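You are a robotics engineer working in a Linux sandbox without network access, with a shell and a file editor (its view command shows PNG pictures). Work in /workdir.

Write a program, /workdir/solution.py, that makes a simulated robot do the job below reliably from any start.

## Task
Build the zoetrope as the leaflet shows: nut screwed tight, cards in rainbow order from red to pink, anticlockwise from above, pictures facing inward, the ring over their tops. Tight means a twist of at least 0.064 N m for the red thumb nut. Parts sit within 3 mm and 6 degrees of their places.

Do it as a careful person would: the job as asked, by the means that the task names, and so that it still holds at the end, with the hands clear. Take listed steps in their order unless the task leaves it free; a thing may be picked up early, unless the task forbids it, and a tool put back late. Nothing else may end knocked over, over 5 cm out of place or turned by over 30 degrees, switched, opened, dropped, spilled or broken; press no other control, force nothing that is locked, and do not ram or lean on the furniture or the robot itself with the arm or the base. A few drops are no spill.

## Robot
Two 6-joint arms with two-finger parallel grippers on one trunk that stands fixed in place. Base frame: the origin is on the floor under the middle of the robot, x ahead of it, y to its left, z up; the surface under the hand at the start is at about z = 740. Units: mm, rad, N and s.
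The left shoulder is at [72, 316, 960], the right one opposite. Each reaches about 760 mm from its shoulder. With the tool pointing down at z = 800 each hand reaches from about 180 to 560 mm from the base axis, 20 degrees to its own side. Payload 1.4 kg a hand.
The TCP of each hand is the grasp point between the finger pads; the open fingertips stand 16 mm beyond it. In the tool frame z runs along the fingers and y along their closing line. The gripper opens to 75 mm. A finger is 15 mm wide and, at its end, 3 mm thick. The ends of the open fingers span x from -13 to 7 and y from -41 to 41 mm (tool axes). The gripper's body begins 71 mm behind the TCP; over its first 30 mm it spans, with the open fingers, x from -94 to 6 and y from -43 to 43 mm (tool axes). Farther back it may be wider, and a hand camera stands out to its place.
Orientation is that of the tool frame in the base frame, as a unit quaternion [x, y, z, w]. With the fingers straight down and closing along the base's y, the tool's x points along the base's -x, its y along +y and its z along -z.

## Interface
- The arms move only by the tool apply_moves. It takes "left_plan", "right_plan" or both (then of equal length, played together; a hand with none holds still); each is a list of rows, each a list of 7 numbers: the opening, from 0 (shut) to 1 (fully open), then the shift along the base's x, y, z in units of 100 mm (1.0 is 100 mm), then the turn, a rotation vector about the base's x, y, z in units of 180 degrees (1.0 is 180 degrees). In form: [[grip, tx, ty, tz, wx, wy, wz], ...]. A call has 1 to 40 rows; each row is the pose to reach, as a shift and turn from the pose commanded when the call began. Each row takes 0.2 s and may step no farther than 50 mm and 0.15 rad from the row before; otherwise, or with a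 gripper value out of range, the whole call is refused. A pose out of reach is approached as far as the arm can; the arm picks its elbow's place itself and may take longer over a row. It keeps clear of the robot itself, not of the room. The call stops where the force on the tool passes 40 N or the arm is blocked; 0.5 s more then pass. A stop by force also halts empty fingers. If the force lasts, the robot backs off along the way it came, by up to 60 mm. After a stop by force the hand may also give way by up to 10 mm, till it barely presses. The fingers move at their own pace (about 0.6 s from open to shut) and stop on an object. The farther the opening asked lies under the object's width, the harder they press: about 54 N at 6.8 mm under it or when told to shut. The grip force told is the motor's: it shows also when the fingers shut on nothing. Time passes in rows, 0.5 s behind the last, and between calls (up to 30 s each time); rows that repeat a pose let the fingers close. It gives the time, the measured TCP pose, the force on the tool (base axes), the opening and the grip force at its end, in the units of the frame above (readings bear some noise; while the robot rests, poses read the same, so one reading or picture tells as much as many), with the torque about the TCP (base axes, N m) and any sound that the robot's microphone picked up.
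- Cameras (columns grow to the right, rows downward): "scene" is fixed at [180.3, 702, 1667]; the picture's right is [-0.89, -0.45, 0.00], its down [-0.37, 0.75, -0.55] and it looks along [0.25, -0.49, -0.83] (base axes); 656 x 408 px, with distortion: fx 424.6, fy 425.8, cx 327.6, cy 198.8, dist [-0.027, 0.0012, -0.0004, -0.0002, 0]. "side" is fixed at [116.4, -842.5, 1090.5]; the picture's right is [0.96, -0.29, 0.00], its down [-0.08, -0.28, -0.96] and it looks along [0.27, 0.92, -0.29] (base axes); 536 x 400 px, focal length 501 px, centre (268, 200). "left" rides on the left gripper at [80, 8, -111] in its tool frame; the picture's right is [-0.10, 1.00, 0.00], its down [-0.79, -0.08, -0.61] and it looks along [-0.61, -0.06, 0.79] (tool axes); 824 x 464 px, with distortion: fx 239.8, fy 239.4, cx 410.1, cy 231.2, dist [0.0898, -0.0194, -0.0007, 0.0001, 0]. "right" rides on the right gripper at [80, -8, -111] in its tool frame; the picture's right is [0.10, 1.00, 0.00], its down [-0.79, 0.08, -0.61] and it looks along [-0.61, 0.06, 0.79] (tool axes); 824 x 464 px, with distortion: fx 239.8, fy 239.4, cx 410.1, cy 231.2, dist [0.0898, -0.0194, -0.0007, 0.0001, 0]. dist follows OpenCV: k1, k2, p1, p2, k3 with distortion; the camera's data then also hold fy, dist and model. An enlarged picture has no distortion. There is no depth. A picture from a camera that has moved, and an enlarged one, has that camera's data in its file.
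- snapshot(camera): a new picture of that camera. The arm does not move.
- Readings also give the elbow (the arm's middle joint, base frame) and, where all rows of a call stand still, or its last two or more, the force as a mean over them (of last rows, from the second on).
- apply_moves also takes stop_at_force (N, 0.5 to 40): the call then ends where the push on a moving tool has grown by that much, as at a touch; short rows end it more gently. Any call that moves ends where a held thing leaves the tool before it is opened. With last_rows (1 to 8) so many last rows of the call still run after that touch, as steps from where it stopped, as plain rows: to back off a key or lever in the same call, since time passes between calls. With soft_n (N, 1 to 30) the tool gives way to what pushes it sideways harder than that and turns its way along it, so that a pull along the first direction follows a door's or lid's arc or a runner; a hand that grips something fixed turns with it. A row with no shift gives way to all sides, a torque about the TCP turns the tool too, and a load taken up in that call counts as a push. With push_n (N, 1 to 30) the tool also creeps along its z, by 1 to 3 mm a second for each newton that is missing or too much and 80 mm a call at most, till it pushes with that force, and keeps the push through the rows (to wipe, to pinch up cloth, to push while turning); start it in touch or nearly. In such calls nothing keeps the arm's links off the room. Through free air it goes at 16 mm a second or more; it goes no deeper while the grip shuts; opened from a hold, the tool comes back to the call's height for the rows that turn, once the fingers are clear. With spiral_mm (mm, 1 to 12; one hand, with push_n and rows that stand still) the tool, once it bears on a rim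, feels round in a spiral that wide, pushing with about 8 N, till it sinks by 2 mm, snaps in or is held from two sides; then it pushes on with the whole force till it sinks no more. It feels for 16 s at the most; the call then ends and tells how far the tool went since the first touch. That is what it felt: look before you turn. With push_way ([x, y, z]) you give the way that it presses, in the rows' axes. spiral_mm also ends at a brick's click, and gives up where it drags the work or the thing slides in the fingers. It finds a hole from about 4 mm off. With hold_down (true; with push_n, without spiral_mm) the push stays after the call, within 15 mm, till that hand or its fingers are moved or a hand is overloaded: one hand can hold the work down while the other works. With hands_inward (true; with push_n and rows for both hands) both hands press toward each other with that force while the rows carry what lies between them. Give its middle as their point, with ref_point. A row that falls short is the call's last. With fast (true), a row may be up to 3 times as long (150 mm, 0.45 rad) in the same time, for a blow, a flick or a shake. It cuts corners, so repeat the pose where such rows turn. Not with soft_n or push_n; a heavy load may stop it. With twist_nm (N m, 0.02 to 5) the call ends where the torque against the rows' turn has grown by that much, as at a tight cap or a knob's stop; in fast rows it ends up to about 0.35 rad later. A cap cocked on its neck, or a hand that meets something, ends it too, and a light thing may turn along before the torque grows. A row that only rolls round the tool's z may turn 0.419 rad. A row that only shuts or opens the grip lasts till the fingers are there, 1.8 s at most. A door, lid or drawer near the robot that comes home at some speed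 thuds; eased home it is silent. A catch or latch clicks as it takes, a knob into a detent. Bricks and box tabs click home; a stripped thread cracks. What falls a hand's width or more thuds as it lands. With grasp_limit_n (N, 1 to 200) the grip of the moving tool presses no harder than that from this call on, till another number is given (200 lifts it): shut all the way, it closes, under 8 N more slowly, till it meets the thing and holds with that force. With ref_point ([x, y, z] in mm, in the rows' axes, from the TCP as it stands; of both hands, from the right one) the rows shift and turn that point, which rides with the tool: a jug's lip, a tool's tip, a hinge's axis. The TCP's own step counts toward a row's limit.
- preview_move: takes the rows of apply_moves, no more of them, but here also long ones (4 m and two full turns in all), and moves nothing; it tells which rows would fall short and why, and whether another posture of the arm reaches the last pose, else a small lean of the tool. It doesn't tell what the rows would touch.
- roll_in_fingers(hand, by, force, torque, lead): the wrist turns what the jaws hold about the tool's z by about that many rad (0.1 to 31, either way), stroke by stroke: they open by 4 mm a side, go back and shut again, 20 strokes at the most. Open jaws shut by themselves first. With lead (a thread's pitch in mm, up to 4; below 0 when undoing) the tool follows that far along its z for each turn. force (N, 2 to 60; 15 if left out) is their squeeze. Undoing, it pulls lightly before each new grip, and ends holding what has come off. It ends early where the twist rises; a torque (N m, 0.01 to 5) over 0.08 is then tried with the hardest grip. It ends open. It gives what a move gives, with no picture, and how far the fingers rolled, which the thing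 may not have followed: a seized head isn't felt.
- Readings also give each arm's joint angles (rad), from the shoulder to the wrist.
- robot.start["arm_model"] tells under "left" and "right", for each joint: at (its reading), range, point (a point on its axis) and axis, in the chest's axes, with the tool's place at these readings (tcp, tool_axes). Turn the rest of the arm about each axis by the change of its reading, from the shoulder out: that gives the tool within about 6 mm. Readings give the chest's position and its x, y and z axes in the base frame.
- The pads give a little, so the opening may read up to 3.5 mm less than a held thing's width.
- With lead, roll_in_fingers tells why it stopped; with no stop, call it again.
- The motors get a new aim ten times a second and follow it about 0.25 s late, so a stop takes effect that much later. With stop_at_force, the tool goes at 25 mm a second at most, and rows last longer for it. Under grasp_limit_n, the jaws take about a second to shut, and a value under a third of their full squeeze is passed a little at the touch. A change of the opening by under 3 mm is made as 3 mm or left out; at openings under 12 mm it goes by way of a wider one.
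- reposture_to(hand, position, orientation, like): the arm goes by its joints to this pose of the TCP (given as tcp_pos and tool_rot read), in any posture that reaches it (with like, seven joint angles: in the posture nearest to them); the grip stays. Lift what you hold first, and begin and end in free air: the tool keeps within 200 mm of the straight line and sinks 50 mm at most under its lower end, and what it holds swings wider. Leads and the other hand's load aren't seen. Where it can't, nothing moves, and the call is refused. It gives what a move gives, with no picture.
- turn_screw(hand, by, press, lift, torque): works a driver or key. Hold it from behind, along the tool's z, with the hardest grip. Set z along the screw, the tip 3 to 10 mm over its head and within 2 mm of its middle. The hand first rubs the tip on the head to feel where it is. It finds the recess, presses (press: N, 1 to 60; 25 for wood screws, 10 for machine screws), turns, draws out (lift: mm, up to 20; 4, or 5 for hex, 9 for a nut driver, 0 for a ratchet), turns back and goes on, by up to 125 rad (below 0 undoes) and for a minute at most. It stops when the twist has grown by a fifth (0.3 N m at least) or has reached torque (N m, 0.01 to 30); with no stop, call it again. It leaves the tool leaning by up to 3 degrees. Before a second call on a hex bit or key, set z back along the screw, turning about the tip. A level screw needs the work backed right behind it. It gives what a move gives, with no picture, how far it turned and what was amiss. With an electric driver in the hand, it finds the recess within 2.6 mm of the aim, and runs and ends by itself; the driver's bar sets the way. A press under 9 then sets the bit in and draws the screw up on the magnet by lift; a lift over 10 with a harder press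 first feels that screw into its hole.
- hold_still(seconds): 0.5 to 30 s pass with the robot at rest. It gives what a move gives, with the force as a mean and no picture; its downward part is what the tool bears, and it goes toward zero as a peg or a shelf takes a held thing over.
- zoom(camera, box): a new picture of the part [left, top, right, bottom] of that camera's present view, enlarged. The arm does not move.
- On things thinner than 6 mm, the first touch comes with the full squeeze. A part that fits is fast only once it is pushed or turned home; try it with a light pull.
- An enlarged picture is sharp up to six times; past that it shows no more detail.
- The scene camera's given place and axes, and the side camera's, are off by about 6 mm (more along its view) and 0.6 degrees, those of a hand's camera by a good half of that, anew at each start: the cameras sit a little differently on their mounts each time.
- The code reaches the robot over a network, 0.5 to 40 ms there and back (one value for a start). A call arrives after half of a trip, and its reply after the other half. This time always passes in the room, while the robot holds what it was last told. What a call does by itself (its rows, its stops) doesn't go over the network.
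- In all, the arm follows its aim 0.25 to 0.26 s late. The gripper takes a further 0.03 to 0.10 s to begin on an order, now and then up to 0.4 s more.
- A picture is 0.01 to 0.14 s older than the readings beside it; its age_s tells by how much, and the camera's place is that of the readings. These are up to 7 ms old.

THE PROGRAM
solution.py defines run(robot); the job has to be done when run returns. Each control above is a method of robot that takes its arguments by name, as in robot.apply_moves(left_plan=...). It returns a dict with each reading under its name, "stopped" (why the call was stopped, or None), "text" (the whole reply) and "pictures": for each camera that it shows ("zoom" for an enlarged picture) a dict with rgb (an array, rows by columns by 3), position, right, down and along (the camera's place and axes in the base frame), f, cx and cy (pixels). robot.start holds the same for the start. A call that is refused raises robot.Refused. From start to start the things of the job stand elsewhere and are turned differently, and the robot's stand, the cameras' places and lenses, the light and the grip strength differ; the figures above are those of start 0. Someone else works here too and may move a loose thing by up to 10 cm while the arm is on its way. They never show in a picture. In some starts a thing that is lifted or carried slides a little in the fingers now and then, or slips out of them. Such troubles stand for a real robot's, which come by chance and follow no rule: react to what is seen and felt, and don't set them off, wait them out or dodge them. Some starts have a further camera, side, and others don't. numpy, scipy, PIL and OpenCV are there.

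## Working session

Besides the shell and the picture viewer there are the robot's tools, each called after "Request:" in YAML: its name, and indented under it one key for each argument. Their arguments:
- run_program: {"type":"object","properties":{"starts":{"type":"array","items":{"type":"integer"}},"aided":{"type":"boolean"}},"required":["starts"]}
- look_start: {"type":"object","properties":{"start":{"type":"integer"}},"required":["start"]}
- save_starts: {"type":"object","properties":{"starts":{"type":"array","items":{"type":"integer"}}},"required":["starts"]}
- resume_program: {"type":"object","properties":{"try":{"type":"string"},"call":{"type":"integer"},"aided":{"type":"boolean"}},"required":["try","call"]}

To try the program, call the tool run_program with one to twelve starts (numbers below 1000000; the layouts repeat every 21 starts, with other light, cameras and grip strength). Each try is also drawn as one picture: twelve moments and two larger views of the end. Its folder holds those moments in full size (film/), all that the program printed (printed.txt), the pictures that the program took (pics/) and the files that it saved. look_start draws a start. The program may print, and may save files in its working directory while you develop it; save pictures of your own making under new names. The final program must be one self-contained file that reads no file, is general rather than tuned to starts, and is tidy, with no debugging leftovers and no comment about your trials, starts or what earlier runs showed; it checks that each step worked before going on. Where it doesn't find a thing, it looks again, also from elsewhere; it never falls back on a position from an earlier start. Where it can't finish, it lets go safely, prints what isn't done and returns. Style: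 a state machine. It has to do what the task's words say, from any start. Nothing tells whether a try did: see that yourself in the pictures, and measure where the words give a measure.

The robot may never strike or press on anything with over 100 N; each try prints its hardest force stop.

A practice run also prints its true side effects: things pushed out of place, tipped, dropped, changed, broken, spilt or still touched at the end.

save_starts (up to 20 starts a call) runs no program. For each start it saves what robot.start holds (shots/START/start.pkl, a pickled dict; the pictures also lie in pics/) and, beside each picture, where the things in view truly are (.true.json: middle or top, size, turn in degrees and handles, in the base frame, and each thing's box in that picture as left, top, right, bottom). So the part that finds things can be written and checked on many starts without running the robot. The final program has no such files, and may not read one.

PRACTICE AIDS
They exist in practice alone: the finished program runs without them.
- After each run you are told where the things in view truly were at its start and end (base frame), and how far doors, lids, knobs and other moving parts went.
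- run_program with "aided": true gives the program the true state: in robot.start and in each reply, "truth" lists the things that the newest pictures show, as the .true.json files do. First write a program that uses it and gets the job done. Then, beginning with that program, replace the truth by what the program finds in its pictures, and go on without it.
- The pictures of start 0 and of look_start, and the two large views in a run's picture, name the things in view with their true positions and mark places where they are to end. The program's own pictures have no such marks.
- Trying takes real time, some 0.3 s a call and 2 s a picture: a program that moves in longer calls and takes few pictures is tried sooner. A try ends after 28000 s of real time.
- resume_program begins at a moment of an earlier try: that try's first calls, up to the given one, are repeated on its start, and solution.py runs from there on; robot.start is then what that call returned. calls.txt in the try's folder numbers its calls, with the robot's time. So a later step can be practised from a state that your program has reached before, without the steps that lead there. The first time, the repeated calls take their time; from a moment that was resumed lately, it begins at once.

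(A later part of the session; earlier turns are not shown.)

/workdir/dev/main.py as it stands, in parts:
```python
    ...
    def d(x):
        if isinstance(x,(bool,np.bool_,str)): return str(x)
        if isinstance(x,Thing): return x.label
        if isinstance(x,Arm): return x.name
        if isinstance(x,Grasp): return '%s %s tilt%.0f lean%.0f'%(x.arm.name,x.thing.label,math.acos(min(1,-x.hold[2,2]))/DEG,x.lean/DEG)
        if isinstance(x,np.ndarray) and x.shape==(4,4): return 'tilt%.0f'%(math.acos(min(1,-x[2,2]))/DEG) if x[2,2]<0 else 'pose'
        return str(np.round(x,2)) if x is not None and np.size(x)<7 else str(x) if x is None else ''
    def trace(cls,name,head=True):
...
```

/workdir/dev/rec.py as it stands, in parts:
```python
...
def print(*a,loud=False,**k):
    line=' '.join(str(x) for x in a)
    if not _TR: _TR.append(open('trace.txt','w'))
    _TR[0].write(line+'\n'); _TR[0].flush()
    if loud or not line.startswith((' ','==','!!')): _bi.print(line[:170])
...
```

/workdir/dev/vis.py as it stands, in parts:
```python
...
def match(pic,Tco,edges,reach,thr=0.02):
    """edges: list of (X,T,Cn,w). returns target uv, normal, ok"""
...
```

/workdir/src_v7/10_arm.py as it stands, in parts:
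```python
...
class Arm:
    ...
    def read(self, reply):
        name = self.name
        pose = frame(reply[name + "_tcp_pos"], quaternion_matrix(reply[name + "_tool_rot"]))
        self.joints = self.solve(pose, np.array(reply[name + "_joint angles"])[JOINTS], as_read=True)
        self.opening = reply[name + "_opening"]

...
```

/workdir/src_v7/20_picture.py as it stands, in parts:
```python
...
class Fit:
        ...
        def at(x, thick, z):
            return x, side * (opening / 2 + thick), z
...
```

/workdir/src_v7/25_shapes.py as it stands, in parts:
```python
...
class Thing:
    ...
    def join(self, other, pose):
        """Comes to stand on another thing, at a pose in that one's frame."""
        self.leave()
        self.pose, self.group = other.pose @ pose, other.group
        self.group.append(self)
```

View /workdir/tmp/m.png

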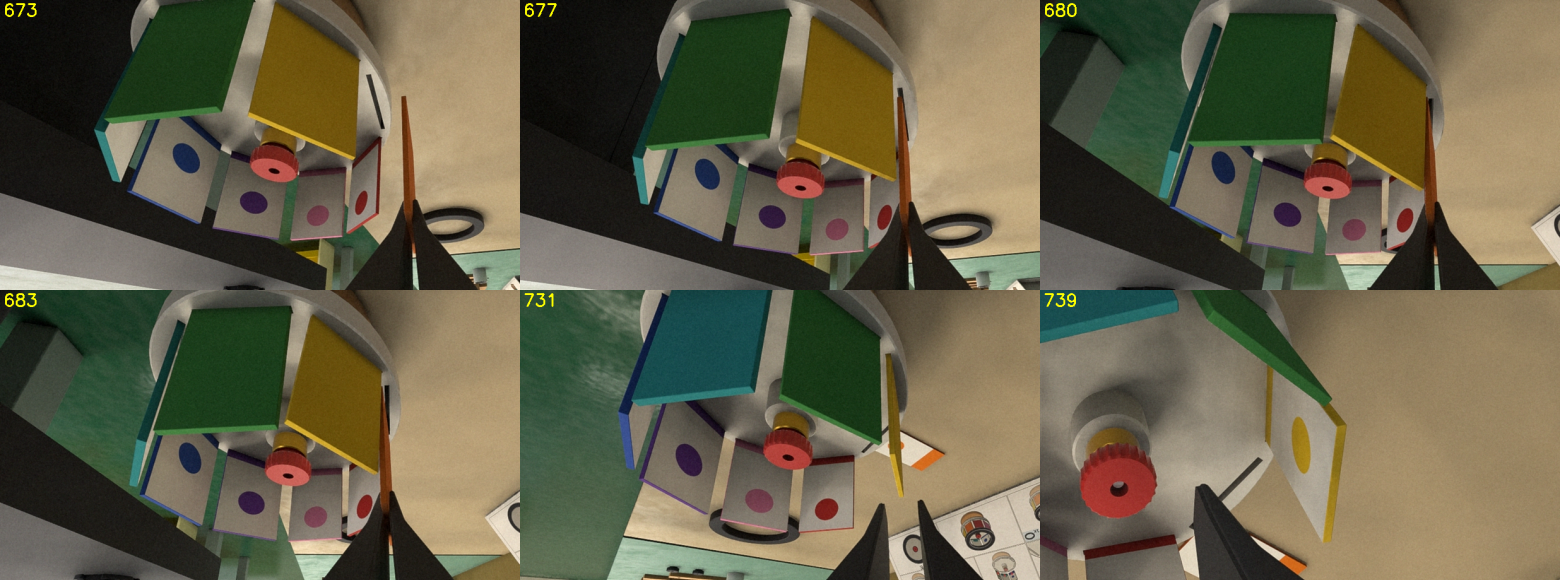

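```bash
cd /workdir && cat src/20_picture.py; grep -h -B1 "enter_slot ->" runs/04[2-5]_*/trace.txt | grep -v "^--" | paste - - | sed 's/card_corners -> //; s/ lag.*enter_slot/ /' | awk '{$1=$1};1' | head -90
```

```text
# ---------------------------------------------------------------- pictures and edges

# Ways in which the colour changes when an outline is crossed outward. Weights that sum
# to zero act on logarithms, so shadows and colour casts do not show in them.
LIGHTER = np.array([1, 1, 1]) / 3
WARMER = np.array([1.0, 0, -1])
LESS_RED = np.array([-1.0, 1, 0])
WIDEST_VIEW = 1.8
# The squared number of spreads beyond which a fit is not believed.
UNLIKELY = 22


class Picture:
    """A picture from a hand camera, with its lens and its pose."""

    def __init__(self, data):
        self.image = cv2.GaussianBlur(data["rgb"].astype(np.float32), (0, 0), 0.7)
        self.height, self.width = self.image.shape[:2]
        self.read_pose = frame(data["position"], nearest_rotation([data[k] for k in ("right", "down", "along")]).T)
        self.focal = np.array([data["f"], data.get("fy", data["f"])])
        self.centre = np.array([data["cx"], data["cy"]]) - 0.5
        self.distortion = data.get("dist", [0] * 5)

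    def locate(self):
        """Works out the true pose and what the hand hides, by the arm's present calibration."""
        in_tool = self.arm.camera_in_tool()
        self.tool = self.arm.tool(self.joints)
        self.pose = self.tool @ in_tool
        self.blind, self.screens = [], []
        for corners in finger_corners(self.opening) + [body_corners(self.opening)]:
            seen = carry(inverse(in_tool), corners)
            self.blind.append(Hull(seen[:, :2] / seen[:, 2:]))

    def screened_by(self, things, subject=None):
        """Leaves out from now on what these things hide. The subject's main body hides nothing."""
        self.screens = [(solid, inverse(thing.pose) @ self.pose) for thing in things
                        for solid in thing.kind.solids[thing.kind.bodies if thing is subject else 0:]]
        return self

    def pixels(self, seen):
        """Pixel positions of points in the camera's frame."""
        depth = np.maximum(seen[..., 2], 1.0)
        x, y = seen[..., 0] / depth, seen[..., 1] / depth
        k1, k2, p1, p2, k3 = self.distortion
        r2 = x * x + y * y
        capped = np.minimum(r2, WIDEST_VIEW ** 2)
        gain = 1 + capped * (k1 + capped * (k2 + capped * k3))
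        bent = [x * gain + 2 * p1 * x * y + p2 * (r2 + 2 * x * x), y * gain + p1 * (r2 + 2 * y * y) + 2 * p2 * x * y]
        return np.stack(bent, -1) * self.focal + self.centre

    def pixel_of(self, point):
        return self.pixels(carry(inverse(self.pose), point))

    def on_table(self, pixel, z=TABLE + 8):
        """The point at a height that shows at a pixel."""
        slopes = np.zeros(2)
        for _ in range(20):
            slopes += (pixel - self.pixels(np.r_[slopes, 1] * 100)) / self.focal * 0.8
        ray = self.pose[:3, :3] @ np.r_[slopes, 1]
        return self.pose[:3, 3] + ray * (z - self.pose[2, 3]) / min(ray[2], -0.05)

    def shows(self, seen, margin=0.015):
        """Which points in the camera's frame are in the picture and not behind the hand."""
        slopes = seen[..., :2] / np.maximum(seen[..., 2:], 1.0)
        pixels = self.pixels(seen)
        shown = (seen[..., 2] > 20) & (np.linalg.norm(slopes, axis=-1) < WIDEST_VIEW)
        shown &= ((pixels > 3) & (pixels < (self.width - 4, self.height - 4))).all(-1)
        for hull in self.blind if margin is not None else []:
            shown &= hull.distance(slopes) > margin
        for solid, camera in self.screens:
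            shown &= ~solid.hides(camera[:3, 3], carry(camera, seen), 1.2)
        return shown

    def sample(self, pixels):
        grid = pixels.reshape(len(pixels), -1, 2).astype(np.float32)
        colours = cv2.remap(self.image, grid, None, cv2.INTER_LINEAR, borderMode=cv2.BORDER_REPLICATE)
        return colours.reshape(*pixels.shape[:-1], 3)

    def colours(self, points):
        """Logarithmic colours at points of the room, and which of them are in view."""
        seen = carry(inverse(self.pose), points)
        return np.log(self.sample(self.pixels(seen)) + 6), self.shows(seen)

    def edge_offsets(self, pixels, normals, change, reach):
        """Distance to the best edge along each normal, and that edge's strength."""
        places = np.arange(-reach - 1.5, reach + 1.51, 0.5)
        across = pixels[:, None] + places[None, :, None] * normals[:, None]
        along = (normals[:, ::-1] * (1, -1))[:, None]
        profile = sum(self.sample(across + k * along) for k in (-1, 0, 1)) / 3
        if abs(change.sum()) < 1e-6:
            signal = np.log(profile + 10) @ change
        else:
            signal = profile @ change
            signal /= np.abs(signal).max(1, keepdims=True) + 10
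        slope, places = (signal[:, 3:] - signal[:, :-3]) / 1.5, (places[3:] + places[:-3]) / 2
        before, peak, after = slope[:, :-2], slope[:, 1:-1], slope[:, 2:]
        strength = np.where((peak >= before) & (peak >= after), peak, 0)
        offsets = places[1:-1] + 0.25 * (before - after) / np.minimum(before - 2 * peak + after, -1e-9)
        best = np.arange(len(pixels)), np.argmax(strength * np.exp(-0.5 * (places[1:-1] / (1.2 * reach)) ** 2), 1)
        return offsets[best], strength[best]


class Outline:
    """Points on an edge of a thing, their tangents, a point on the inner side, and the colour change."""

    def __init__(self, points, tangents, inner, change):
        self.points, self.change = np.array(points, float), change
        self.tangents = np.broadcast_to(np.array(tangents, float), self.points.shape)
        self.inner = np.broadcast_to(np.array(inner, float), self.points.shape)

    def only(self, keep):
        return Outline(self.points[keep], self.tangents[keep], self.inner[keep], self.change)


def joined(outlines):
    parts = [np.vstack([getattr(o, key) for o in outlines]) for key in ("points", "tangents", "inner")]
    return Outline(*parts, outlines[0].change)


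def segment(start, end, count, inner, change, margin=0.1):
    start, end = np.array(start, float), np.array(end, float)
    shares = np.linspace(margin, 1 - margin, count)[:, None] if count > 1 else np.array([[0.5]])
    return Outline(start + shares * (end - start), (end - start) / np.linalg.norm(end - start), inner, change)


def ring_points(radius, z, count, phase=0.0):
    angles = phase + (np.arange(count) + 0.5) * 2 * math.pi / count
    return np.c_[radius * np.cos(angles), radius * np.sin(angles), np.broadcast_to(z, count)]


def circle(radius, z, count, change):
    points = ring_points(radius, z, count)
    return Outline(points, np.cross(UP, points) / radius, (0, 0, z), change)


def turned(profile, eye, count, change):
    """Contour of a turned shape. Its profile runs up the outside, as corners (radius, z)."""
    profile, parts = np.array(profile, float), []
    spokes = ring_points(1, 0, count, heading(eye))
    runs = np.diff(profile, axis=0)
    normals = [run[1] * spokes - run[0] * UP for run in runs / np.linalg.norm(runs, axis=1)[:, None]]
    for (radius, z), before, after in zip(profile[1:], normals, normals[1:]):
        points = radius * spokes + z * UP
        on_contour = ((eye - points) * before).sum(1) * ((eye - points) * after).sum(1) < 0
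        parts.append(Outline(points, np.cross(UP, spokes), points - before - after, change).only(on_contour))
    return joined(parts)


def box_contour(size, eye, counts, change, odd_face=None):
    """Contour of a box that stands on the origin, leaving out a face of another colour."""
    half = np.array(size) / 2
    middle, parts = half * UP, []
    faces = {(axis, side): side * half[axis] * np.eye(3)[axis] for axis in range(3) for side in (-1, 1)}
    shown = [(axis, side) for axis, side in faces
             if side * (eye - middle)[axis] > half[axis] and (axis, side) != odd_face]
    for face, other in itertools.product(shown, faces):
        if other not in shown and other[0] != face[0]:
            axis = 3 - face[0] - other[0]
            point, run = middle + faces[face] + faces[other], faces[axis, 1]
            parts.append(segment(point - run, point + run, counts[axis], middle + faces[face], change,
                                 0.05 if half[axis] > 5 else 0.35))
    return joined(parts)


class Sighting:
    """Points of one thing, and the lines in one picture on which they were seen."""

    def __init__(self, picture, points, targets, normals, expected=0):
        self.picture, self.expected = picture, expected
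        self.points, self.targets, self.normals = points, targets, normals

    @classmethod
    def of_edges(cls, picture, in_camera, outlines, reach, margin=0.015):
        found, expected = [(np.zeros((0, 3)), np.zeros((0, 2)), np.zeros((0, 2)))], 0
        for outline in outlines(inverse(in_camera)[:3, 3]):
            outline = outline.only(picture.shows(carry(in_camera, outline.points), margin))
            if not len(outline.points):
                continue
            expected += len(outline.points)
            pixels, ahead, inner = (picture.pixels(carry(in_camera, p)) for p in (
                outline.points, outline.points + 0.2 * outline.tangents, outline.inner))
            normals = (ahead - pixels)[:, ::-1] * (1, -1)
            normals /= np.linalg.norm(normals, axis=1)[:, None] + 1e-9
            normals *= np.sign(((pixels - inner) * normals).sum(1))[:, None]
            offsets, strength = picture.edge_offsets(pixels, normals, outline.change, reach)
            keep = strength > 0.018
            found.append((outline.points[keep], (pixels + offsets[:, None] * normals)[keep], normals[keep]))
        return cls(picture, *(np.vstack(part) for part in zip(*found)), expected)

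    @classmethod
    def of_middle(cls, picture, pixel):
        return cls(picture, np.array([8 * UP] * 2), np.array([pixel] * 2), np.eye(2))

    def misses(self, in_camera, shift=0.0):
        return ((self.picture.pixels(carry(in_camera, self.points) + shift) - self.targets) * self.normals).sum(1)

    def linearised(self, in_camera):
        """The misses, and how they change with a small motion of the thing in its own frame."""
        misses = self.misses(in_camera)
        slopes = np.stack([self.misses(in_camera, 0.05 * in_camera[:3, k]) - misses for k in range(3)], 1) / 0.05
        return misses, np.c_[slopes, np.cross(self.points, slopes)]

    def normal_equations(self, in_camera, tolerance):
        """Robust least squares for such a motion."""
        misses, jacobian = self.linearised(in_camera)
        weights = 1 / (1 + (misses / tolerance) ** 2) ** 2 / (1 + len(misses) / 30) / max(0.4, tolerance / 2) ** 2
        return jacobian.T @ (jacobian * weights[:, None]), jacobian.T @ (misses * weights)

    def pulled(self, in_camera, step, prior, tolerances):
        """The small motion of the thing that suits the lines best, starting from `step`."""
        for tolerance in tolerances:
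            matrix, vector = self.normal_equations(in_camera @ nudge(step), tolerance)
            step = step - np.linalg.solve(matrix + prior, vector + prior @ step)
        return step

    def hits(self, in_camera, within):
        return int((np.abs(self.misses(in_camera)) < within).sum())


def firmness(spread, pivot):
    """Weights against small motions of a thing whose pose is good to `spread` at a point of it."""
    scaled = into_frame(frame(pivot)) / np.array(spread, float)[:, None]
    return scaled.T @ scaled


class Fit:
    """Pose of a thing by its edges, from a guess that is good to `spread` along the thing's axes.

    The edges are sought within `reach` mm of the guess, then of places round it. `shown` is
    the number of their points that are in view, and `share` the part of these that was met.
    """

    def __init__(self, picture, guess, outlines, spread, reach, margin=0.015, camera=None, pivot=(0, 0, 0)):
        in_camera = inverse(picture.pose if camera is None else camera) @ guess
        middle = np.vstack([outline.points for outline in outlines(inverse(in_camera)[:3, 3])]).mean(0)
        scale = picture.focal[0] / np.linalg.norm(carry(in_camera, middle))
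        prior, self.share = firmness(spread, pivot), -1.0
        for start in [np.zeros(3), *ring_points(reach, 0, 8, math.pi / 8)]:
            step = np.r_[start @ in_camera[:3, :3], 0, 0, 0]
            for pixels in np.geomspace(max(3.0, reach * scale * (0.6 if start.any() else 1)), 2.5, 5):
                sighting = Sighting.of_edges(picture, in_camera @ nudge(step), outlines, pixels, margin)
                step = sighting.pulled(in_camera, step, prior, (pixels, pixels / 2, pixels / 3))
            share = sighting.hits(in_camera @ nudge(step), max(1.2, 0.3 * scale)) / max(8, sighting.expected)
            if not start.any() or (share > self.share + 0.08 and step @ prior @ step < UNLIKELY):
                self.pose, self.step, self.share, self.shown = guess @ nudge(step), step, share, sighting.expected
            if self.share > 0.85:
                break


def finger_outlines(opening):
    """Contour of both fingers as their own camera sees them."""
    parts = []
    for side in (-1, 1):
        def at(x, thick, z):
            return x, side * (opening / 2 + thick), z
        runs = [(at(5.44, 0.6, TIP), at(5.44, 2.2, TIP), 3), (at(5.44, 2.78, TIP), at(5.37, 7.67, -11.2), 10),
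                (at(5.37, 7.67, -11.2), at(5.45, 21.73, -45), 8), (at(4.5, 0, TIP), at(-6, 0, 15.9), 5),
                (at(-7.05, 0, 15.87), at(-30.3, 0.52, -12), 10)]
        parts += [segment(a, b, count, at(0, 2, -5), LIGHTER) for a, b, count in runs]
    return lambda eye: [joined(parts)]


[357] [-22.63 -0.75 -10.17 23.37 -0.84 -9.43] -> True lag [-0.41 -0.19 -0.2 ]
[396] [ 20.38 -0.92 -10.66 -25.61 -0.07 -9.88] -> True lag [ 0.83 0.37 -0.68]
[428] [ 22.09 0.34 -10.67 -23.9 0.54 -9.93] -> True lag [ 0.07 0.27 -0.42]
[472] [ 21.88 -0.27 -11.07 -24.11 0.3 -10.45] -> True lag [-0.49 -0.3 -0.56]
[505] [-22.33 0.44 -11.46 23.66 0.13 -10.54] -> True lag [-0.68 -0.32 -0.89]
[547] [-22.12 -0.59 -11. 23.87 -0.64 -10.17] -> True lag [ 0.08 0.44 -0.36]
[588] [-21.96 -0.1 -10.51 24.03 -0.38 -9.71] -> True lag [ 0.59 -0.32 -0.82]
[641] [ 23.85 0.01 -10.56 -22.14 -0.32 -9.67] -> True lag [-0.18 0.18 -0.49]
[359] [-22.09 -0.22 -10.65 23.9 0. -9.74] -> True lag [-0.31 0.14 -1.06]
[398] [-21.75 -0.27 -11.17 24.23 0.14 -9.9 ] -> True lag [-0.29 0.26 -0.72]
[434] [-21.54 0.06 -10.3 24.44 0.25 -9.06] -> True lag [-0.45 0.26 -0.5 ]
[463] [ 22.33 -0.17 -10.6 -23.66 -0.38 -9.69] -> True lag [ 0.87 1.16 -0.81]
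[512] [-20.45 -0.43 -8.71 25.54 -0.49 -7.8 ] -> True lag [2.68 0.99 1.08]
[568] [ 22.47 -0.93 -7.93 -23.52 -0.48 -7.33] -> True lag [ 0.39 -0.13 1.63]
[596] [ 21.89 0.25 -8.78 -24.11 -0.04 -8.43] -> True lag [ 1.31 -0.34 0.9 ]
[622] [ 22.75 -0.06 -9.81 -23.24 -0.48 -9.32] -> True lag [1.27 1.13 0.35]
[368] [-22.08 0.05 -9.94 23.91 0.81 -9.28] -> True lag [-0.53 -1.12 -0.1 ]
[400] [ 21.59 0.04 -10.5 -24.4 0.43 -9.58] -> True lag [ 0.17 0.4 -0.31]
[441] [ 22.24 -0.56 -10.59 -23.76 -0.62 -10.28] -> True lag [-0.3 0.38 -0.6 ]
[483] [ 21.21 -0.26 -9.5 -24.78 0.04 -8.44] -> True lag [ 0.37 -0.69 0.33]
[521] [-22.35 0.4 -10.58 23.65 0.7 -10.17] -> True lag [-0.41 -0.05 -0.67]
[388] [-21.61 -0.16 -10.49 24.38 0.03 -9.7 ] -> True lag [ 0.86 -0.2 -0.79]
[430] [-22. 0.53 -10.12 23.99 0.5 -9.67] -> True lag [ 1.4 0.09 -0.19]
[469] [-21.21 0.19 -9.27 24.78 0.9 -8.52] -> True lag [ 0.07 -1.9 0.09]
[505] [ 22.25 0.06 -8.65 -23.73 -0.65 -7.83] -> True lag [0.68 0.69 0.97]
[562] [ 24.12 0.1 -3.96 -21.88 0.28 -3.84] -> False lag [-1.75 0.14 4.79]
[588] [ 21.49 -0.85 -9.21 -24.51 -0.94 -8.59] -> True lag [-0.57 -1.36 0.46]
[624] [ 22.12 -0.17 -9.31 -23.87 0.03 -8.34] -> True lag [ 0.48 0.44 -0.04]
[657] [-22.61 1.35 -9.52 23.39 1.08 -9.33] -> True lag [ 0.27 -0.6 0.5 ]
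[703] [-22.64 0.01 -10.32 23.36 -0.25 -10.01] -> True lag [-0.06 -0.8 -0.91]
[599] [-23.04 0.26 -5.85 22.95 0.37 -5.05] -> False lag [-0.61 0.27 1.07]
[377] [-21.98 0.35 -9.19 24.01 0.85 -8.41] -> True lag [-0.3 -0.62 0.61]
[422] [ 24.01 1.76 -2.49 -21.81 -2.03 -0.93] -> False lag [2.49 1.38 5.16]
[437] [ 21.1 -0.05 -9.95 -24.89 0.65 -9.03] -> True lag [0.71 0.24 0.46]
[484] [ 21.9 -0.61 -10.04 -24.09 -0.68 -9.36] -> True lag [-0.15 -0.63 0.02]
[527] [ 22.03 -0.98 -9.6 -23.97 -0.94 -8.95] -> True lag [-0.12 -0.67 0.23]
[560] [-22.19 0.2 -10.25 23.8 0.57 -9.36] -> True lag [-0.61 -0.48 -0.14]
[604] [-21.88 -0.04 -10.48 24.11 0.5 -9.7 ] -> True lag [-0.45 0.89 -0.29]
[645] [-22.34 -0.3 -9.46 23.66 0.28 -8.85] -> True lag [-0.11 0.6 0.86]
[695] [ 11.29 -3.91 -5.76 -34.67 -3.07 -3.88] -> False lag [ 5.79 -3.08 6.1 ]
[722] [ 14.04 -1.53 -7.23 -31.92 -2.02 -5.35] -> True lag [ 4.33 -1.45 4.79]
[493] [-21.76 -0.68 -11.25 24.23 -0.41 -10.24] -> True lag [ 0.7 0.49 -1.15]
[533] [-21.89 -0.41 -10.31 24.1 -0.24 -9.43] -> True lag [ 0.08 -0.42 -0.38]
[564] [-20.61 0.24 -10.62 25.37 0.44 -9.31] -> True lag [-0.62 -1.21 -0.05]
[603] [-22.32 -0.89 -10.26 23.67 -0.73 -9.33] -> True lag [-0.7 -0.2 -0.97]
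[646] [-21.75 -0.65 -9.4 24.24 -0.82 -8.47] -> True lag [1.17 1. 0.27]
[679] [ 22.27 -0.01 -10.17 -23.71 0.43 -8.99] -> True lag [-0.13 0.66 -0.41]
[717] [ 22.11 -0.29 -8.7 -23.87 0.02 -7.62] -> True lag [-1.13 0.16 0.15]
[761] [ 22.75 0.11 -9.92 -23.23 -0.52 -8.88] -> True lag [0.11 0.67 0.43]
[304] [-21.85 -0.72 -9.31 24.14 -0.68 -8.28] -> True lag [1.27 0.03 0.34]
[333] [-21.92 -0.31 -9.93 24.07 -0.03 -9.16] -> True lag [-0.55 -1.06 -0.13]
[370] [-21.53 -0.52 -8.51 24.46 -0.27 -7.53] -> True lag [-0.23 -0.63 1.25]
[397] [ 22.56 -0.05 -10.41 -23.44 0.1 -9.8 ] -> True lag [ 0.53 0.74 -0.35]
[438] [-21.55 -0.38 -9.88 24.44 -0.06 -9. ] -> True lag [ 0.72 1.19 -0.11]
[493] [ 21.83 -0.14 -10.12 -24.16 0.03 -9.36] -> True lag [-1.06 -0.68 -0.3 ]
[520] [ 22.44 -0.21 -9.34 -23.55 -0.03 -8.68] -> True lag [ 0.33 0.43 -0.68]
[547] [ 23.66 0.12 -11.23 -22.33 -0.49 -10.59] -> True lag [ 0.27 0.81 -0.56]
[385] [-20.81 -0.23 -12.19 25.18 0.16 -11.09] -> True lag [ 1.79 0.49 -1.83]
[429] [-21.47 -0.59 -10.47 24.52 -0.48 -9.35] -> True lag [ 0.8 0.52 -1.14]
[472] [-20.03 -0.16 -9.98 25.94 0.32 -8.61] -> True lag [-0.35 -1.6 -0.25]
[517] [-21. 0.43 -11.92 24.99 0.69 -11.05] -> True lag [-0.14 -0.77 -2.08]
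[572] [ 21.83 -0.04 -9.84 -24.16 -0.3 -9.01] -> True lag [0.36 0.43 0.16]
[617] [-21.25 -0.11 -10.71 24.74 0.46 -9.73] -> True lag [-0.55 -1.35 -0.15]
[646] [-21.67 -0.05 -9.49 24.32 0. -8.67] -> True lag [-0.84 -1.6 0.36]
[693] [-21.32 -0.26 -9.1 24.66 -0.19 -7.79] -> True lag [ 0.49 -0.21 0.4 ]
[411] [-22.21 -0.52 -10.02 23.77 -0.02 -9.13] -> True lag [-0.34 -0.32 0.23]
[455] [ 20.32 0.19 -10.38 -25.67 0.47 -9.5 ] -> True lag [ 0.04 0.57 -0.58]
[482] [ 22.01 0.17 -10.16 -23.98 0.42 -9.24] -> True lag [-0.4 0.27 -0.03]
[515] [ 21.91 -0.06 -9.5 -24.08 -0.2 -8.45] -> True lag [-0.25 0.55 0.12]
[547] [-22.53 0.05 -10.84 23.46 0.33 -10.16] -> True lag [-0.41 -0.42 -0.93]
[589] [-21.64 0.24 -10.39 24.35 0.51 -9.65] -> True lag [ 0.29 0.71 -0.24]
[634] [ 21.84 0.45 -10.39 -24.15 0.19 -9.71] -> True lag [-0.19 0.19 0.08]
[677] [ 24.15 0.12 -10.2 -21.84 -0.4 -9.54] -> True lag [-0.87 -0.46 -0.72]
```

```bash
cd /workdir && python3 - <<'E'
import re,glob
for f in sorted(glob.glob('runs/04[0-5]_*/trace.txt')):
    L=open(f).read().split('\n'); prev=None; cards=0; out=[]
    rows=[]
    for l in L:
        if 'next: seat_card' in l or 'enter_slot -> True' in l: cards=1
        m=re.match(r'\s+\[(\d+)\] fit slots share ([\d.]+) at.*yaw (-?[\d.]+)',l)
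        if m: rows.append((int(m[1]),float(m[2]),float(m[3]),cards))
    n=0;low=0
    for i,r in enumerate(rows):
        if r[3]:
            n+=1
            if i and rows[i-1][0]==r[0]: out.append('%d: before %.0f narrow %.2f@%.0f wide %.2f@%.0f'%(r[0],rows[i-2][2],rows[i-1][1],rows[i-1][2],r[1],r[2]))
            elif 0.5<r[1]<0.8: out.append('%d: (%.2f d%.1f)'%(r[0],r[1],r[2]-rows[i-1][2]))
    print(f,n,'; '.join(out)[:1200])
E
```

```text
runs/040_start0/trace.txt 51 593: before -26 narrow 0.12@-31 wide 0.12@-47; 596: before -47 narrow 0.12@-30 wide 0.25@-49; 599: before -49 narrow 0.25@-29 wide 0.12@-47; 602: before -47 narrow 0.38@-31 wide 0.00@-48; 605: before -48 narrow 0.12@-31 wide 0.25@-9; 608: before -9 narrow 0.00@-28 wide 0.00@-46
runs/040_start11/trace.txt 0 
runs/040_start17/trace.txt 0 
runs/040_start3/trace.txt 53 606: before -27 narrow 0.12@-32 wide 0.50@-50; 609: before -50 narrow 0.12@-32 wide 0.25@-48; 612: before -48 narrow 0.00@-34 wide 0.12@-51; 617: before -51 narrow 0.00@-34 wide 0.50@-12
runs/040_start4/trace.txt 41 537: before 72 narrow 0.00@67 wide 0.12@90; 540: before 90 narrow 0.00@67 wide 0.12@94; 543: before 94 narrow 0.12@65 wide 0.12@88; 548: before 88 narrow 0.12@65 wide 0.25@91
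runs/040_start7/trace.txt 48 613: before -169 narrow 0.12@-174 wide 0.12@-151; 616: before -151 narrow 0.12@-174 wide 0.12@-147; 619: before -147 narrow 0.00@-176 wide 0.12@166; 624: before 166 narrow 0.12@-176 wide 0.25@-148
runs/041_start23/trace.txt 0 
runs/041_start25/trace.txt 51 674: before 74 narrow 0.25@69 wide 0.12@95; 677: before 95 narrow 0.00@69 wide 0.12@94; 680: before 94 narrow 0.00@67 wide 0.25@93; 685: before 93 narrow 0.25@68 wide 0.50@94
runs/041_start32/trace.txt 61 686: before -17 narrow 0.25@-21 wide 0.00@-39; 692: before -17 narrow 0.25@-21 wide 0.00@-39; 695: before -39 narrow 0.25@-21 wide 0.38@0; 698: before 0 narrow 0.12@-20 wide 0.12@-37; 703: before -37 narrow 0.25@-21 wide 0.50@-5
runs/041_start38/trace.txt 57 601: before 13 narrow 0.00@8 wide 0.00@-9; 604: before -9 narrow 0.25@9 wide 0.38@35; 607: before 35 narrow 0.25@9 wide 0.38@36; 610: before 36 narrow 0.12@11 wide 0.12@-7; 615: before -7 narrow 0.50@10 wide 0.50@10
runs/042_start29/trace.txt 61 626: before -7 narrow 0.38@-11 wide 0.25@12; 629: before 12 narrow 0.38@-3 wide 0.25@-4; 632: before -4 narrow 0.38@-13 wide 0.38@13; 635: before 13 narrow 0.38@-12 wide 0.00@-29; 638: before -29 narrow 0.12@-12 wide 0.12@12; 641: before 12 narrow 0.38@-9 wide 0.12@-27; 646: before -27 narrow 0.25@-10 wide 0.44@6
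runs/042_start44/trace.txt 50 619: before 4 narrow 0.12@-1 wide 0.25@20; 622: before 20 narrow 0.12@2 wide 0.25@27; 627: before 27 narrow 0.50@2 wide 0.25@26
runs/042_start53/trace.txt 35 
runs/042_start59/trace.txt 74 685: before 66 narrow 0.00@61 wide 0.00@85; 688: before 85 narrow 0.00@61 wide 0.12@85; 691: before 85 narrow 0.12@60 wide 0.12@88; 694: before 88 narrow 0.12@60 wide 0.12@88; 697: before 88 narrow 0.12@61 wide 0.25@45; 700: before 45 narrow 0.12@61 wide 0.12@87; 703: before 87 narrow 0.00@59 wide 0.25@84; 708: before 84 narrow 0.00@59 wide 0.25@85
runs/043_start59/trace.txt 0 
runs/044_start53/trace.txt 0 
runs/045_start30/trace.txt 90 677: before -5 narrow 0.50@-8 wide 0.62@17; 680: before 17 narrow 0.50@21 wide 0.50@21; 686: before 12 narrow 0.38@7 wide 0.62@32; 689: before 32 narrow 0.00@27 wide 0.00@10; 692: before 10 narrow 0.00@27 wide 0.00@10; 695: (0.62 d25.5); 697: before 35 narrow 0.50@37 wide 0.50@37; 704: before 29 narrow 0.25@25 wide 0.00@7; 707: before 7 narrow 0.00@24 wide 0.00@7; 710: before 7 narrow 0.12@24 wide 0.12@7; 713: before 7 narrow 0.12@25 wide 0.60@49; 716: before 49 narrow 0.25@45 wide 0.00@27; 719: before 27 narrow 0.00@44 wide 0.00@27; 722: before 27 narrow 0.50@52 wide 0.50@52; 731: (0.62 d-4.0)
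runs/045_start31/trace.txt 60 743: before -49 narrow 0.25@-53 wide 0.27@-27; 746: before -27 narrow 0.00@-54 wide 0.22@-28; 752: before -48 narrow 0.00@-54 wide 0.00@-70; 755: before -70 narrow 0.00@-54 wide 0.00@-70; 758: before -70 narrow 0.18@-44 wide 0.12@-44; 761: before -44 narrow 0.20@-52 wide 0.00@-68; 766: before -68 narrow 0.12@-52 wide 0.25@-67
runs/045_start34/trace.txt 45 544: before -23 narrow 0.12@-28 wide 0.12@-8; 547: before -8 narrow 0.00@-26 wide 0.12@-1; 552: before -1 narrow 0.00@-26 wide 0.12@-43
runs/045_start39/trace.txt 68 675: before 66 narrow 0.12@62 wide 0.12@44; 678: before 44 narrow 0.00@61 wide 0.12@45; 681: before 45 narrow 0.12@62 wide 0.25@43; 684: before 43 narrow 0.12@62 wide 0.25@44; 687: before 44 narrow 0.12@62 wide 0.12@44; 690: before 44 narrow 0.00@61 wide 0.00@44; 693: before 44 narrow 0.00@59 wide 0.11@41; 698: before 41 narrow 0.00@59 wide 0.12@83
runs/045_start74/trace.txt 57 659: before 25 narrow 0.12@20 wide 0.00@3; 662: before 3 narrow 0.12@20 wide 0.00@3; 665: before 3 narrow 0.00@20 wide 0.00@3; 668: before 3 narrow 0.38@21 wide 0.00@3; 674: before 25 narrow 0.25@21 wide 0.30@38; 677: before 38 narrow 0.00@22 wide 0.25@6; 682: before 6 narrow 0.25@21 wide 0.12@48
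```

```bash
cd /workdir && grep -n "TROUBLE" -B12 -A14 runs/045_start31/trace.txt | cut -c1-190; grep -n "heard" runs/045_*/trace.txt | cut -c1-150
```

```text
241-   [426] fit slots share 0.98 at [362.87  59.2  793.38] yaw -26.6
242-   [427] fit height_on_spindle nut step [-0.18  0.14 -0.58] [0.01 0.01 0.  ] share 0.80 at [362.63  59.59 845.42]
243-  [427] nut_height -> 104.05 lag [ 0.5   0.19 -0.19]
244-  [432] stroke -> 0.0 lag [0.23 0.53 0.42]
245-   [434] fit look turntable step [-1.88 -1.57  2.61] [-0.08 -0.    0.  ] share 0.88 at [360.53  58.38 794.61]
246-   [434] fit slots share 1.00 at [360.53  58.42 794.33] yaw -46.6
247-== checkpoint 434 t=544 next: take_card (cpu 5)
248-== checkpoint 434 t=544 next: haul_rack (cpu 0)
249- [434 t=544] haul(left orange card tilt0 lean4, pose)
250-   [437] fit look rack step [2.11 1.07 1.13] [-0.02 -0.01  0.14] share 0.90 at [565.15 366.31 741.13]
251-   [438] fit standing_card orange step [-1.06  0.3   0.16] [-2.48 -0.01  0.14] share 1.00
252-   [450] fit look rack step [ 2.83 -1.58  1.32] [ 0.01  0.02 -0.04] share 0.95 at [563.03 367.43 741.32]
253:!! TROUBLE at call 450
254-haul_rack: the rack is still too far
255- [452 t=571] find_again(turntable)
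256-   [456] fit look turntable step [-1.87  1.84  1.89] [ 0.1  -0.16  0.  ] share 1.00 at [360.58  60.88 793.89]
257-   [456] fit slots share 1.00 at [360.57  60.84 793.7 ] yaw -46.5
258-== checkpoint 456 t=577 next: take_card (cpu 0)
259-== checkpoint 456 t=577 next: haul_rack (cpu 0)
260- [456 t=577] haul(left orange card tilt0 lean4, pose)
261-   [459] fit look rack step [-0.72 -0.47  1.05] [-0.02  0.01 -0.23] share 0.85 at [563.46 366.68 741.05]
262-   [460] fit standing_card orange step [-0.75 -0.39  0.1 ] [-1.61 -0.02  0.66] share 0.90
263-   [472] fit look rack step [ 1.27 -1.57  1.29] [-0.    0.02 -0.27] share 0.90 at [561.54 366.4  741.29]
264-== checkpoint 472 t=599 next: take_card (cpu 2)
265- [472 t=599] pick(left blue card tilt0 lean0)
266-   [475] fit look rack step [0.79 0.78 0.07] [-0.    0.01  0.11] share 1.00 at [374.27 338.24 740.07]
267-   [476] fit standing_card blue step [ 0.49  0.42 -0.65] [-2.22  0.16  0.24] share 1.00
--
567-== checkpoint 761 t=929 next: seat_card (cpu 3)
568-  [762] card_corners -> [ 22.34   0.03 -18.64 -23.65  -0.42 -18.52] lag [0.43 0.21 1.41]
569-== checkpoint 765 t=934 next: check_part (cpu 0)
570-   [766] fit look turntable step [-0.3  -0.9   2.64] [-0.07  0.    0.  ] share 0.95 at [360.74  60.74 794.64]
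571-   [766] fit slots share 0.12 at [360.83  61.56 794.64] yaw -51.8
572-   [766] fit slots share 0.25 at [361.29  61.98 794.79] yaw -67.4
573-   [767] fit standing_card orange step [-0.07  0.06 -2.4 ] [ 2.06 -0.07  0.5 ] share 1.00
574-  [767] take_in -> True lag [-1.32  0.2  -2.22]
575-== checkpoint 767 t=934 next: fit_ring (cpu 0)
576- [767 t=934] pick(right ring tilt0 lean0)
577-   [772] fit look ring step [0.47 0.69 0.28] [-0.17 -0.41  0.  ] share 1.00 at [ 466.75 -360.36  740.28]
578-   [call 779] STOPPED stopped in row 9 (right hand): the held thing left the tool; the commanded pose is now the measured one
579:!! TROUBLE at call 779
580-fit_ring: the right arm was stopped: stopped in row 9 (right hand): the held thing left the tool; the commanded pose is now the measured one
581-== checkpoint 782 t=955 next: find_part (cpu 0)
582-   [789] fit look nut step [ 0.32 -0.47  0.85] [ 0.04 -0.06  0.  ] share 0.72 at [360.89  59.96 845.35]
583-   [790] fit ring_miss ring step [-0.52 -0.3   0.2 ] [-1.33  0.35  0.  ] share 0.09 at [360.61  60.31 871.59]
584-  [790] ring_miss -> None lag [-1.05  0.19  1.24]
585-  [790] take_in -> False lag [-1.05  0.19  1.24]
586- [790 t=968] find_again(ring)
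587-   [795] fit look ring step [-0.69 -0.86 -2.48] [-0.19 -0.41  0.  ] share 0.99 at [ 466.87 -361.64  737.52]
588-== checkpoint 795 t=977 next: fit_ring (cpu 1)
589- [795 t=977] pick(right ring tilt0 lean0)
590-   [799] fit look ring step [-1.17 -0.52  0.58] [-0.08 -0.45  0.  ] share 0.99 at [ 465.63 -361.98  740.58]
591-   [807] fit look_at_load ring step [-0.89  0.11  0.21] [ 0.07 -0.59  0.  ] share 0.99 at [ 464.04 -361.59  764.62]
592- [808 t=997] hover(0.18, 144.9, [0. 0.])
593-   [809] fit look_at_load ring step [-0.08  0.03  0.08] [0.   0.02 0.  ] share 0.90 at [360.64  55.7  900.18]
runs/045_start30/trace.txt:620:   [call 726 apply_moves] heard: thud
```

```bash
cd /workdir && grep -n "haul(\|push(\|drag(\|regrip\|bring(\|find_again\|make_room\|TROUBLE" runs/045_start74/trace.txt runs/045_start39/trace.txt runs/045_start34/trace.txt runs/045_start30/trace.txt| cut -c1-150; grep "fit look rack" runs/045_start74/trace.txt | sed -n '1p;$p'; cat src/10_arm.py | sed -n 95,350p
```

```text
runs/045_start74/trace.txt:46: [94 t=132] bring(turntable)
runs/045_start74/trace.txt:47: [94 t=132] drag(left, turntable, tilt60, [-27.59  11.78   0.  ])
runs/045_start74/trace.txt:50: [105 t=150] bring(turntable)
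runs/045_start74/trace.txt:106: [215 t=268] bring(nut)
runs/045_start74/trace.txt:107: [215 t=268] drag(right, nut, tilt60, [-72.23 -20.18   0.  ])
runs/045_start74/trace.txt:110: [227 t=296] bring(nut)
runs/045_start74/trace.txt:206: [372 t=531] haul(left purple card tilt0 lean36, pose)
runs/045_start74/trace.txt:510: [683 t=920] push(left, rack, [691.68 269.15 740.  ], 0.52)
runs/045_start74/trace.txt:514: [692 t=937] bring(ring)
runs/045_start39/trace.txt:42: [103 t=154] bring(nut)
runs/045_start39/trace.txt:49: [122 t=188] bring(turntable)
runs/045_start34/trace.txt:20: [41 t=81] bring(collar)
runs/045_start30/trace.txt:20: [41 t=83] bring(collar)
runs/045_start30/trace.txt:96: [194 t=247] bring(nut)
runs/045_start30/trace.txt:186: [322 t=464] haul(left orange card tilt24 lean0, pose)
runs/045_start30/trace.txt:627:!! TROUBLE at call 732
   [375] fit look rack step [ 6.22 -3.05 -0.22] [ 0.   -0.01  0.48] share 0.79 at [692.36 276.05 739.78]
   [692] fit look rack step [ 2.15  2.07 -1.92] [0.47 0.17 0.48] share 1.00 at [689.67 295.6  738.08]
        self.mount = inverse(self.chain(self.joints)[0]) @ self.lens.read_pose
        self.camera_shift = np.zeros(3)
        self.load, self.hold, self.way_out, self.parked = None, None, None, False
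        self.table_tone = np.array([0.1, 0.24, 4.9])

    # -- kinematics

    def chain(self, joints):
        """Tool pose, joint axes and joint points of the ideal arm."""
        pose, axes, pivots = np.eye(4), [], []
        for axis, pivot, angle in zip(self.axes, self.pivots, joints - self.zero):
            axes.append(pose[:3, :3] @ axis)
            pivots.append(carry(pose, pivot))
            rotation = turn(axis * angle)
            pose = pose @ frame(pivot - rotation @ pivot, rotation)
        return pose @ self.home, np.array(axes), np.array(pivots)

    def tool(self, joints, faults=None):
        """True tool pose at these joint readings."""
        faults = self.faults if faults is None else faults
        pivots = self.chain(joints)[2]
        outward = pivots[1, :2] - self.base[:2]
        levers = (pivots[5, :2] - pivots[1:4, :2]) @ outward / np.linalg.norm(outward)
        bent = joints + faults[:6] + np.r_[0, (USUAL_SAG + faults[12:15]) * levers / 400, 0, 0]
        mounting = frame(self.base) @ nudge(faults[6:12]) @ frame(-self.base)
        return mounting @ self.chain(bent)[0] @ frame(faults[18:21])

    def camera_in_tool(self, faults=None):
        faults = self.faults if faults is None else faults
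        return frame(TIP * UP, turn(faults[15:18])) @ shifted(self.mount, self.camera_shift - TIP * UP)

    def note_pitch(self):
        """Notes how much farther inward the tool of the stretched arm points than it reads."""
        joints = np.array([0, 55, 40, 80, 90, 0]) * DEG
        ideal, axes, _ = self.chain(joints)
        self.inward = max(0.0, difference(ideal, self.tool(joints))[3:] @ axes[3])

    def clamp(self, joints):
        """Readings short of the joints' stops, which elbow and wrist meet the sooner the more the tool points inward."""
        joints = np.clip(joints, *self.limits.T)
        joints[2] = max(joints[2], LEAST_ELBOW + self.inward)
        joints[3] = min(joints[3], self.limits[3, 1] - self.inward * (1 + 0.35 / (joints[2] - STRAIGHT_ELBOW)))
        return joints

    def solve(self, pose, seed=None, as_read=False):
        """Joint readings that bring the tool to a pose, or None where it is out of reach."""
        joints = self.first_guess(pose) if seed is None else seed.copy()
        weights = np.array([1, 1, 1, 200, 200, 200.0])
        last = np.inf
        for count in range(30):
            ideal, axes, pivots = self.chain(joints)
            error = difference(ideal if as_read else self.tool(joints), pose) * weights
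            size = np.linalg.norm(error)
            if size < 0.02:
                return joints
            if count > 5 and size > 0.9 * last:
                break
            last = size
            jacobian = np.vstack([np.cross(axes, ideal[:3, 3] - pivots).T, axes.T]) * weights[:, None]
            step = np.linalg.solve(jacobian.T @ jacobian + 9 * np.eye(6), jacobian.T @ error)
            joints = joints + step * min(1, 0.5 / np.abs(step).max())
            joints = joints if as_read else self.clamp(joints)
        return joints if as_read else None

    def first_guess(self, pose):
        wrist = carry(pose, (-44, 0, -200))
        joints = np.array([heading(wrist - self.base) * self.axes[0, 2], 0.6, 1.3, 1.0, math.pi / 2, 0])
        ideal, axes, _ = self.chain(joints)
        rest = ideal[:3, :3].T @ pose[:3, :3]
        roll = math.atan2(rest[1, 0] - rest[0, 1], rest[0, 0] + rest[1, 1])
        joints[5] = np.clip(roll * np.sign(axes[5] @ ideal[:3, 2]), -2, 2)
        return joints

    def bearing(self, point):
        return heading(np.asarray(point)[:2] - self.base[:2])

    def distance(self, point):
        return apart(point, self.base)

    def polar(self, bearing, radius, z, tilt=0.0, roll=0.0, swivel=0.0):
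        """A tool pose given round the arm's base; `swivel` turns the tilted tool about the vertical."""
        position = (self.base[0] + radius * math.cos(bearing), self.base[1] + radius * math.sin(bearing), z)
        return frame(position, tool_axes(bearing + swivel, tilt, roll))

    # -- readings

    def read(self, reply):
        name = self.name
        pose = frame(reply[name + "_tcp_pos"], quaternion_matrix(reply[name + "_tool_rot"]))
        self.joints = self.solve(pose, np.array(reply[name + "_joint angles"])[JOINTS], as_read=True)
        self.opening = reply[name + "_opening"]

    @property
    def pose(self):
        return self.tool(self.joints)

    @property
    def aimed(self):
        return self.tool(self.aim)

    # -- motion

    def play(self, path, grip=None, **options):
        """Runs through joint readings, one a row. Tells whether a twist that was asked for stopped it."""
        self.grip = self.grip if grip is None else grip
        for first in range(0, len(path), 40):
            part, origin = path[first:first + 40], self.chain(self.aim)[0]
            steps = [difference(origin, self.chain(joints)[0]) for joints in part]
            rows = [[min(1.0, self.grip / FULL_OPENING), *(s[:3] / 100), *(s[3:] / math.pi)] for s in steps]
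            try:
                reply = self.robot.apply_moves(**{self.name + "_plan": np.array(rows).tolist()}, **options)
            except self.robot.Refused as refusal:
                raise Trouble(f"a move of the {self.name} arm was refused: {refusal}") from None
            self.read(reply)
            self.aim = (self.joints if reply["stopped"] else part[-1]).copy()
            if reply["stopped"] and "twist_nm" in options and "torque" in reply["stopped"]:
                return True
            if reply["stopped"]:
                self.unsure = True
                raise Trouble(f"the {self.name} arm was stopped: {reply['stopped']}")
        return False

    def paced(self, start, along, count):
        """At least `count` rows along a path from share 0 to 1, eased at both ends."""
        count = max(1, math.ceil(count))
        while True:
            times = np.arange(1, count + 1) / count
            path = [along(t - 0.3 * math.sin(2 * math.pi * t) / (2 * math.pi)) for t in times]
            poses = [self.chain(joints)[0] for joints in [start] + path]
            steps = np.array([difference(a, b) for a, b in zip(poses, poses[1:])])
            if np.linalg.norm(steps[:, :3], axis=1).max() < 48 and np.linalg.norm(steps[:, 3:], axis=1).max() < 0.145:
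                return path
            if count > 200:
                raise Trouble(f"the {self.name} arm has no smooth way")
            count = math.ceil(count * 1.2)

    def following(self, poses, seed=None):
        """Joint readings for tool poses that lie close to each other."""
        path = [self.aim if seed is None else seed]
        for pose in poses:
            path.append(self.solve(pose, path[-1]))
            if path[-1] is None:
                raise Trouble(f"the {self.name} arm cannot reach along its way")
        return path[1:]

    def line(self, goal, pace):
        """Rows of a straight move from the aimed pose; `pace` is in mm a row."""
        start, step = self.aimed, difference(self.aimed, goal)
        count = 1.3 * max(np.linalg.norm(step[:3]) / pace, np.linalg.norm(step[3:]) / min(0.12, pace / 100))
        return self.paced(self.aim, lambda share: self.following([blend(start, goal, share)])[0], count)

    def move(self, goal, pace=12.0, grip=None):
        self.play(self.line(goal, pace), grip)

    def move_by(self, shift, pace=8.0, grip=None):
        self.move(shifted(self.aimed, shift), pace, grip)

    def back_out(self, pace=8.0):
        """Leaves the work by the way that was noted for it."""
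        self.move(self.tool(self.within_reach(self.way_out, self.aim)), pace)

    def steer(self, goal, pace=8.0):
        """Moves so that the tool itself, which trails its aim, comes to a pose."""
        step, aimed = difference(self.pose, goal), self.aimed
        self.move(frame(aimed[:3, 3] + step[:3], turn(step[3:]) @ aimed[:3, :3]), pace)

    def settle(self, goal, within=0.8):
        for _ in range(3):
            step = difference(self.pose, goal)
            if np.linalg.norm(step[:3]) < within and np.linalg.norm(step[3:]) < within * DEG:
                return
            self.steer(goal)

    def swivel(self, axis, in_tool, start, end, pace, grip=None, **options):
        """Turns about the z of a frame, which lies at `in_tool` in the tool; `pace` is in rad a row."""
        angles = np.linspace(start, end, math.ceil(abs(end - start) / pace) + 1)
        poses = [axis @ upright(0, 0, 0, angle) @ inverse(in_tool) for angle in angles]
        approach = self.line(poses[0], 8.0)
        return self.play(approach + self.following(poses[1:], approach[-1]), grip, **options)

    def pressing(self, joints, force):
        """The aim at which the soft joints, held at these readings, press the fingertips on with a force."""
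        pose, axes, pivots = self.chain(joints)
        return joints + np.cross(axes, carry(pose, TIP * UP) - pivots) @ force / JOINT_STIFFNESS

    @property
    def astray(self):
        """How far the tool is from its aim."""
        return math.dist(self.pose[:3, 3], self.aimed[:3, 3])

    @property
    def held_up(self):
        """How far the tool stands above its aim."""
        return self.pose[2, 3] - self.aimed[2, 3]

    def within_reach(self, pose, seed=None):
        """Joint readings for a pose, tilted outward and then drawn toward the base as far as the reach demands."""
        inward = np.r_[self.base[:2] - pose[:2, 3], 0] / self.distance(pose[:3, 3])
        for tilt, pull in [(tilt, 0) for tilt in range(0, 21, 3)] + [(21, pull) for pull in range(0, 260, 15)]:
            rotation = turn(np.cross(UP, inward) * tilt * DEG) @ pose[:3, :3]
            joints = self.solve(frame(pose[:3, 3] + pull * inward, rotation), seed)
            if joints is not None:
                return joints
        return self.aim if seed is None else seed

    def above(self, joints, height):
        pose = self.tool(joints)
        return self.within_reach(raised(pose, height - pose[2, 3]), joints) if height > pose[2, 3] else joints

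    def through(self, stations, pace=38.0):
        """Rows from the aimed joint readings by way of others."""
        path = [self.aim]
        for station in stations:
            start = path[-1]
            step = difference(self.chain(start)[0], self.chain(station)[0])
            count = 1.3 * max(np.linalg.norm(step[:3]) / pace, np.linalg.norm(step[3:]) / 0.14,
                              abs(station[2] - start[2]) / 0.1)
            if count > 0.01:
                path += self.paced(start, lambda share: start + share * (station - start), count + 1)
        return path[1:]

    def go_through(self, stations, grip=None):
        """Moves through free air by way of joint readings and comes to rest, where an unsure aim shows again."""
        self.play(self.through(stations) + stations[-1:] * 2, grip)
        for _ in range(2):
            if self.unsure or self.astray > 6:
                self.play([self.aim] * 4)
        if self.unsure or self.astray > 12:
            self.aim, self.unsure = self.joints.copy(), self.load is not None

    def set_grip(self, opening, **options):
        self.play([self.aim], opening, **options)

    # -- camera

    def snapshot(self):
        return self.placed(self.robot.snapshot(camera=self.name)["pictures"][self.name])

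    def close_up(self, points):
        """An enlarged picture that holds these points."""
        seen = carry(inverse(self.pose @ self.camera_in_tool()), points)
        pixels = self.lens.pixels(seen)
        size = np.array([self.lens.width, self.lens.height], float)
        half = size / 2 * np.clip((np.ptp(pixels, axis=0) / size).max(), 1 / 6, 0.8)
        middle = np.clip((pixels.min(0) + pixels.max(0)) / 2, half, size - half)
        box = [int(v) for v in np.r_[middle - half, middle + half].round()]
        return self.placed(self.robot.zoom(camera=self.name, box=box)["pictures"]["zoom"])

    def placed(self, data):
        picture = Picture(data)
        picture.arm, picture.opening = self, self.opening
        picture.joints = self.solve(picture.read_pose @ inverse(self.mount), self.joints, as_read=True)
        picture.locate()
        return picture
```

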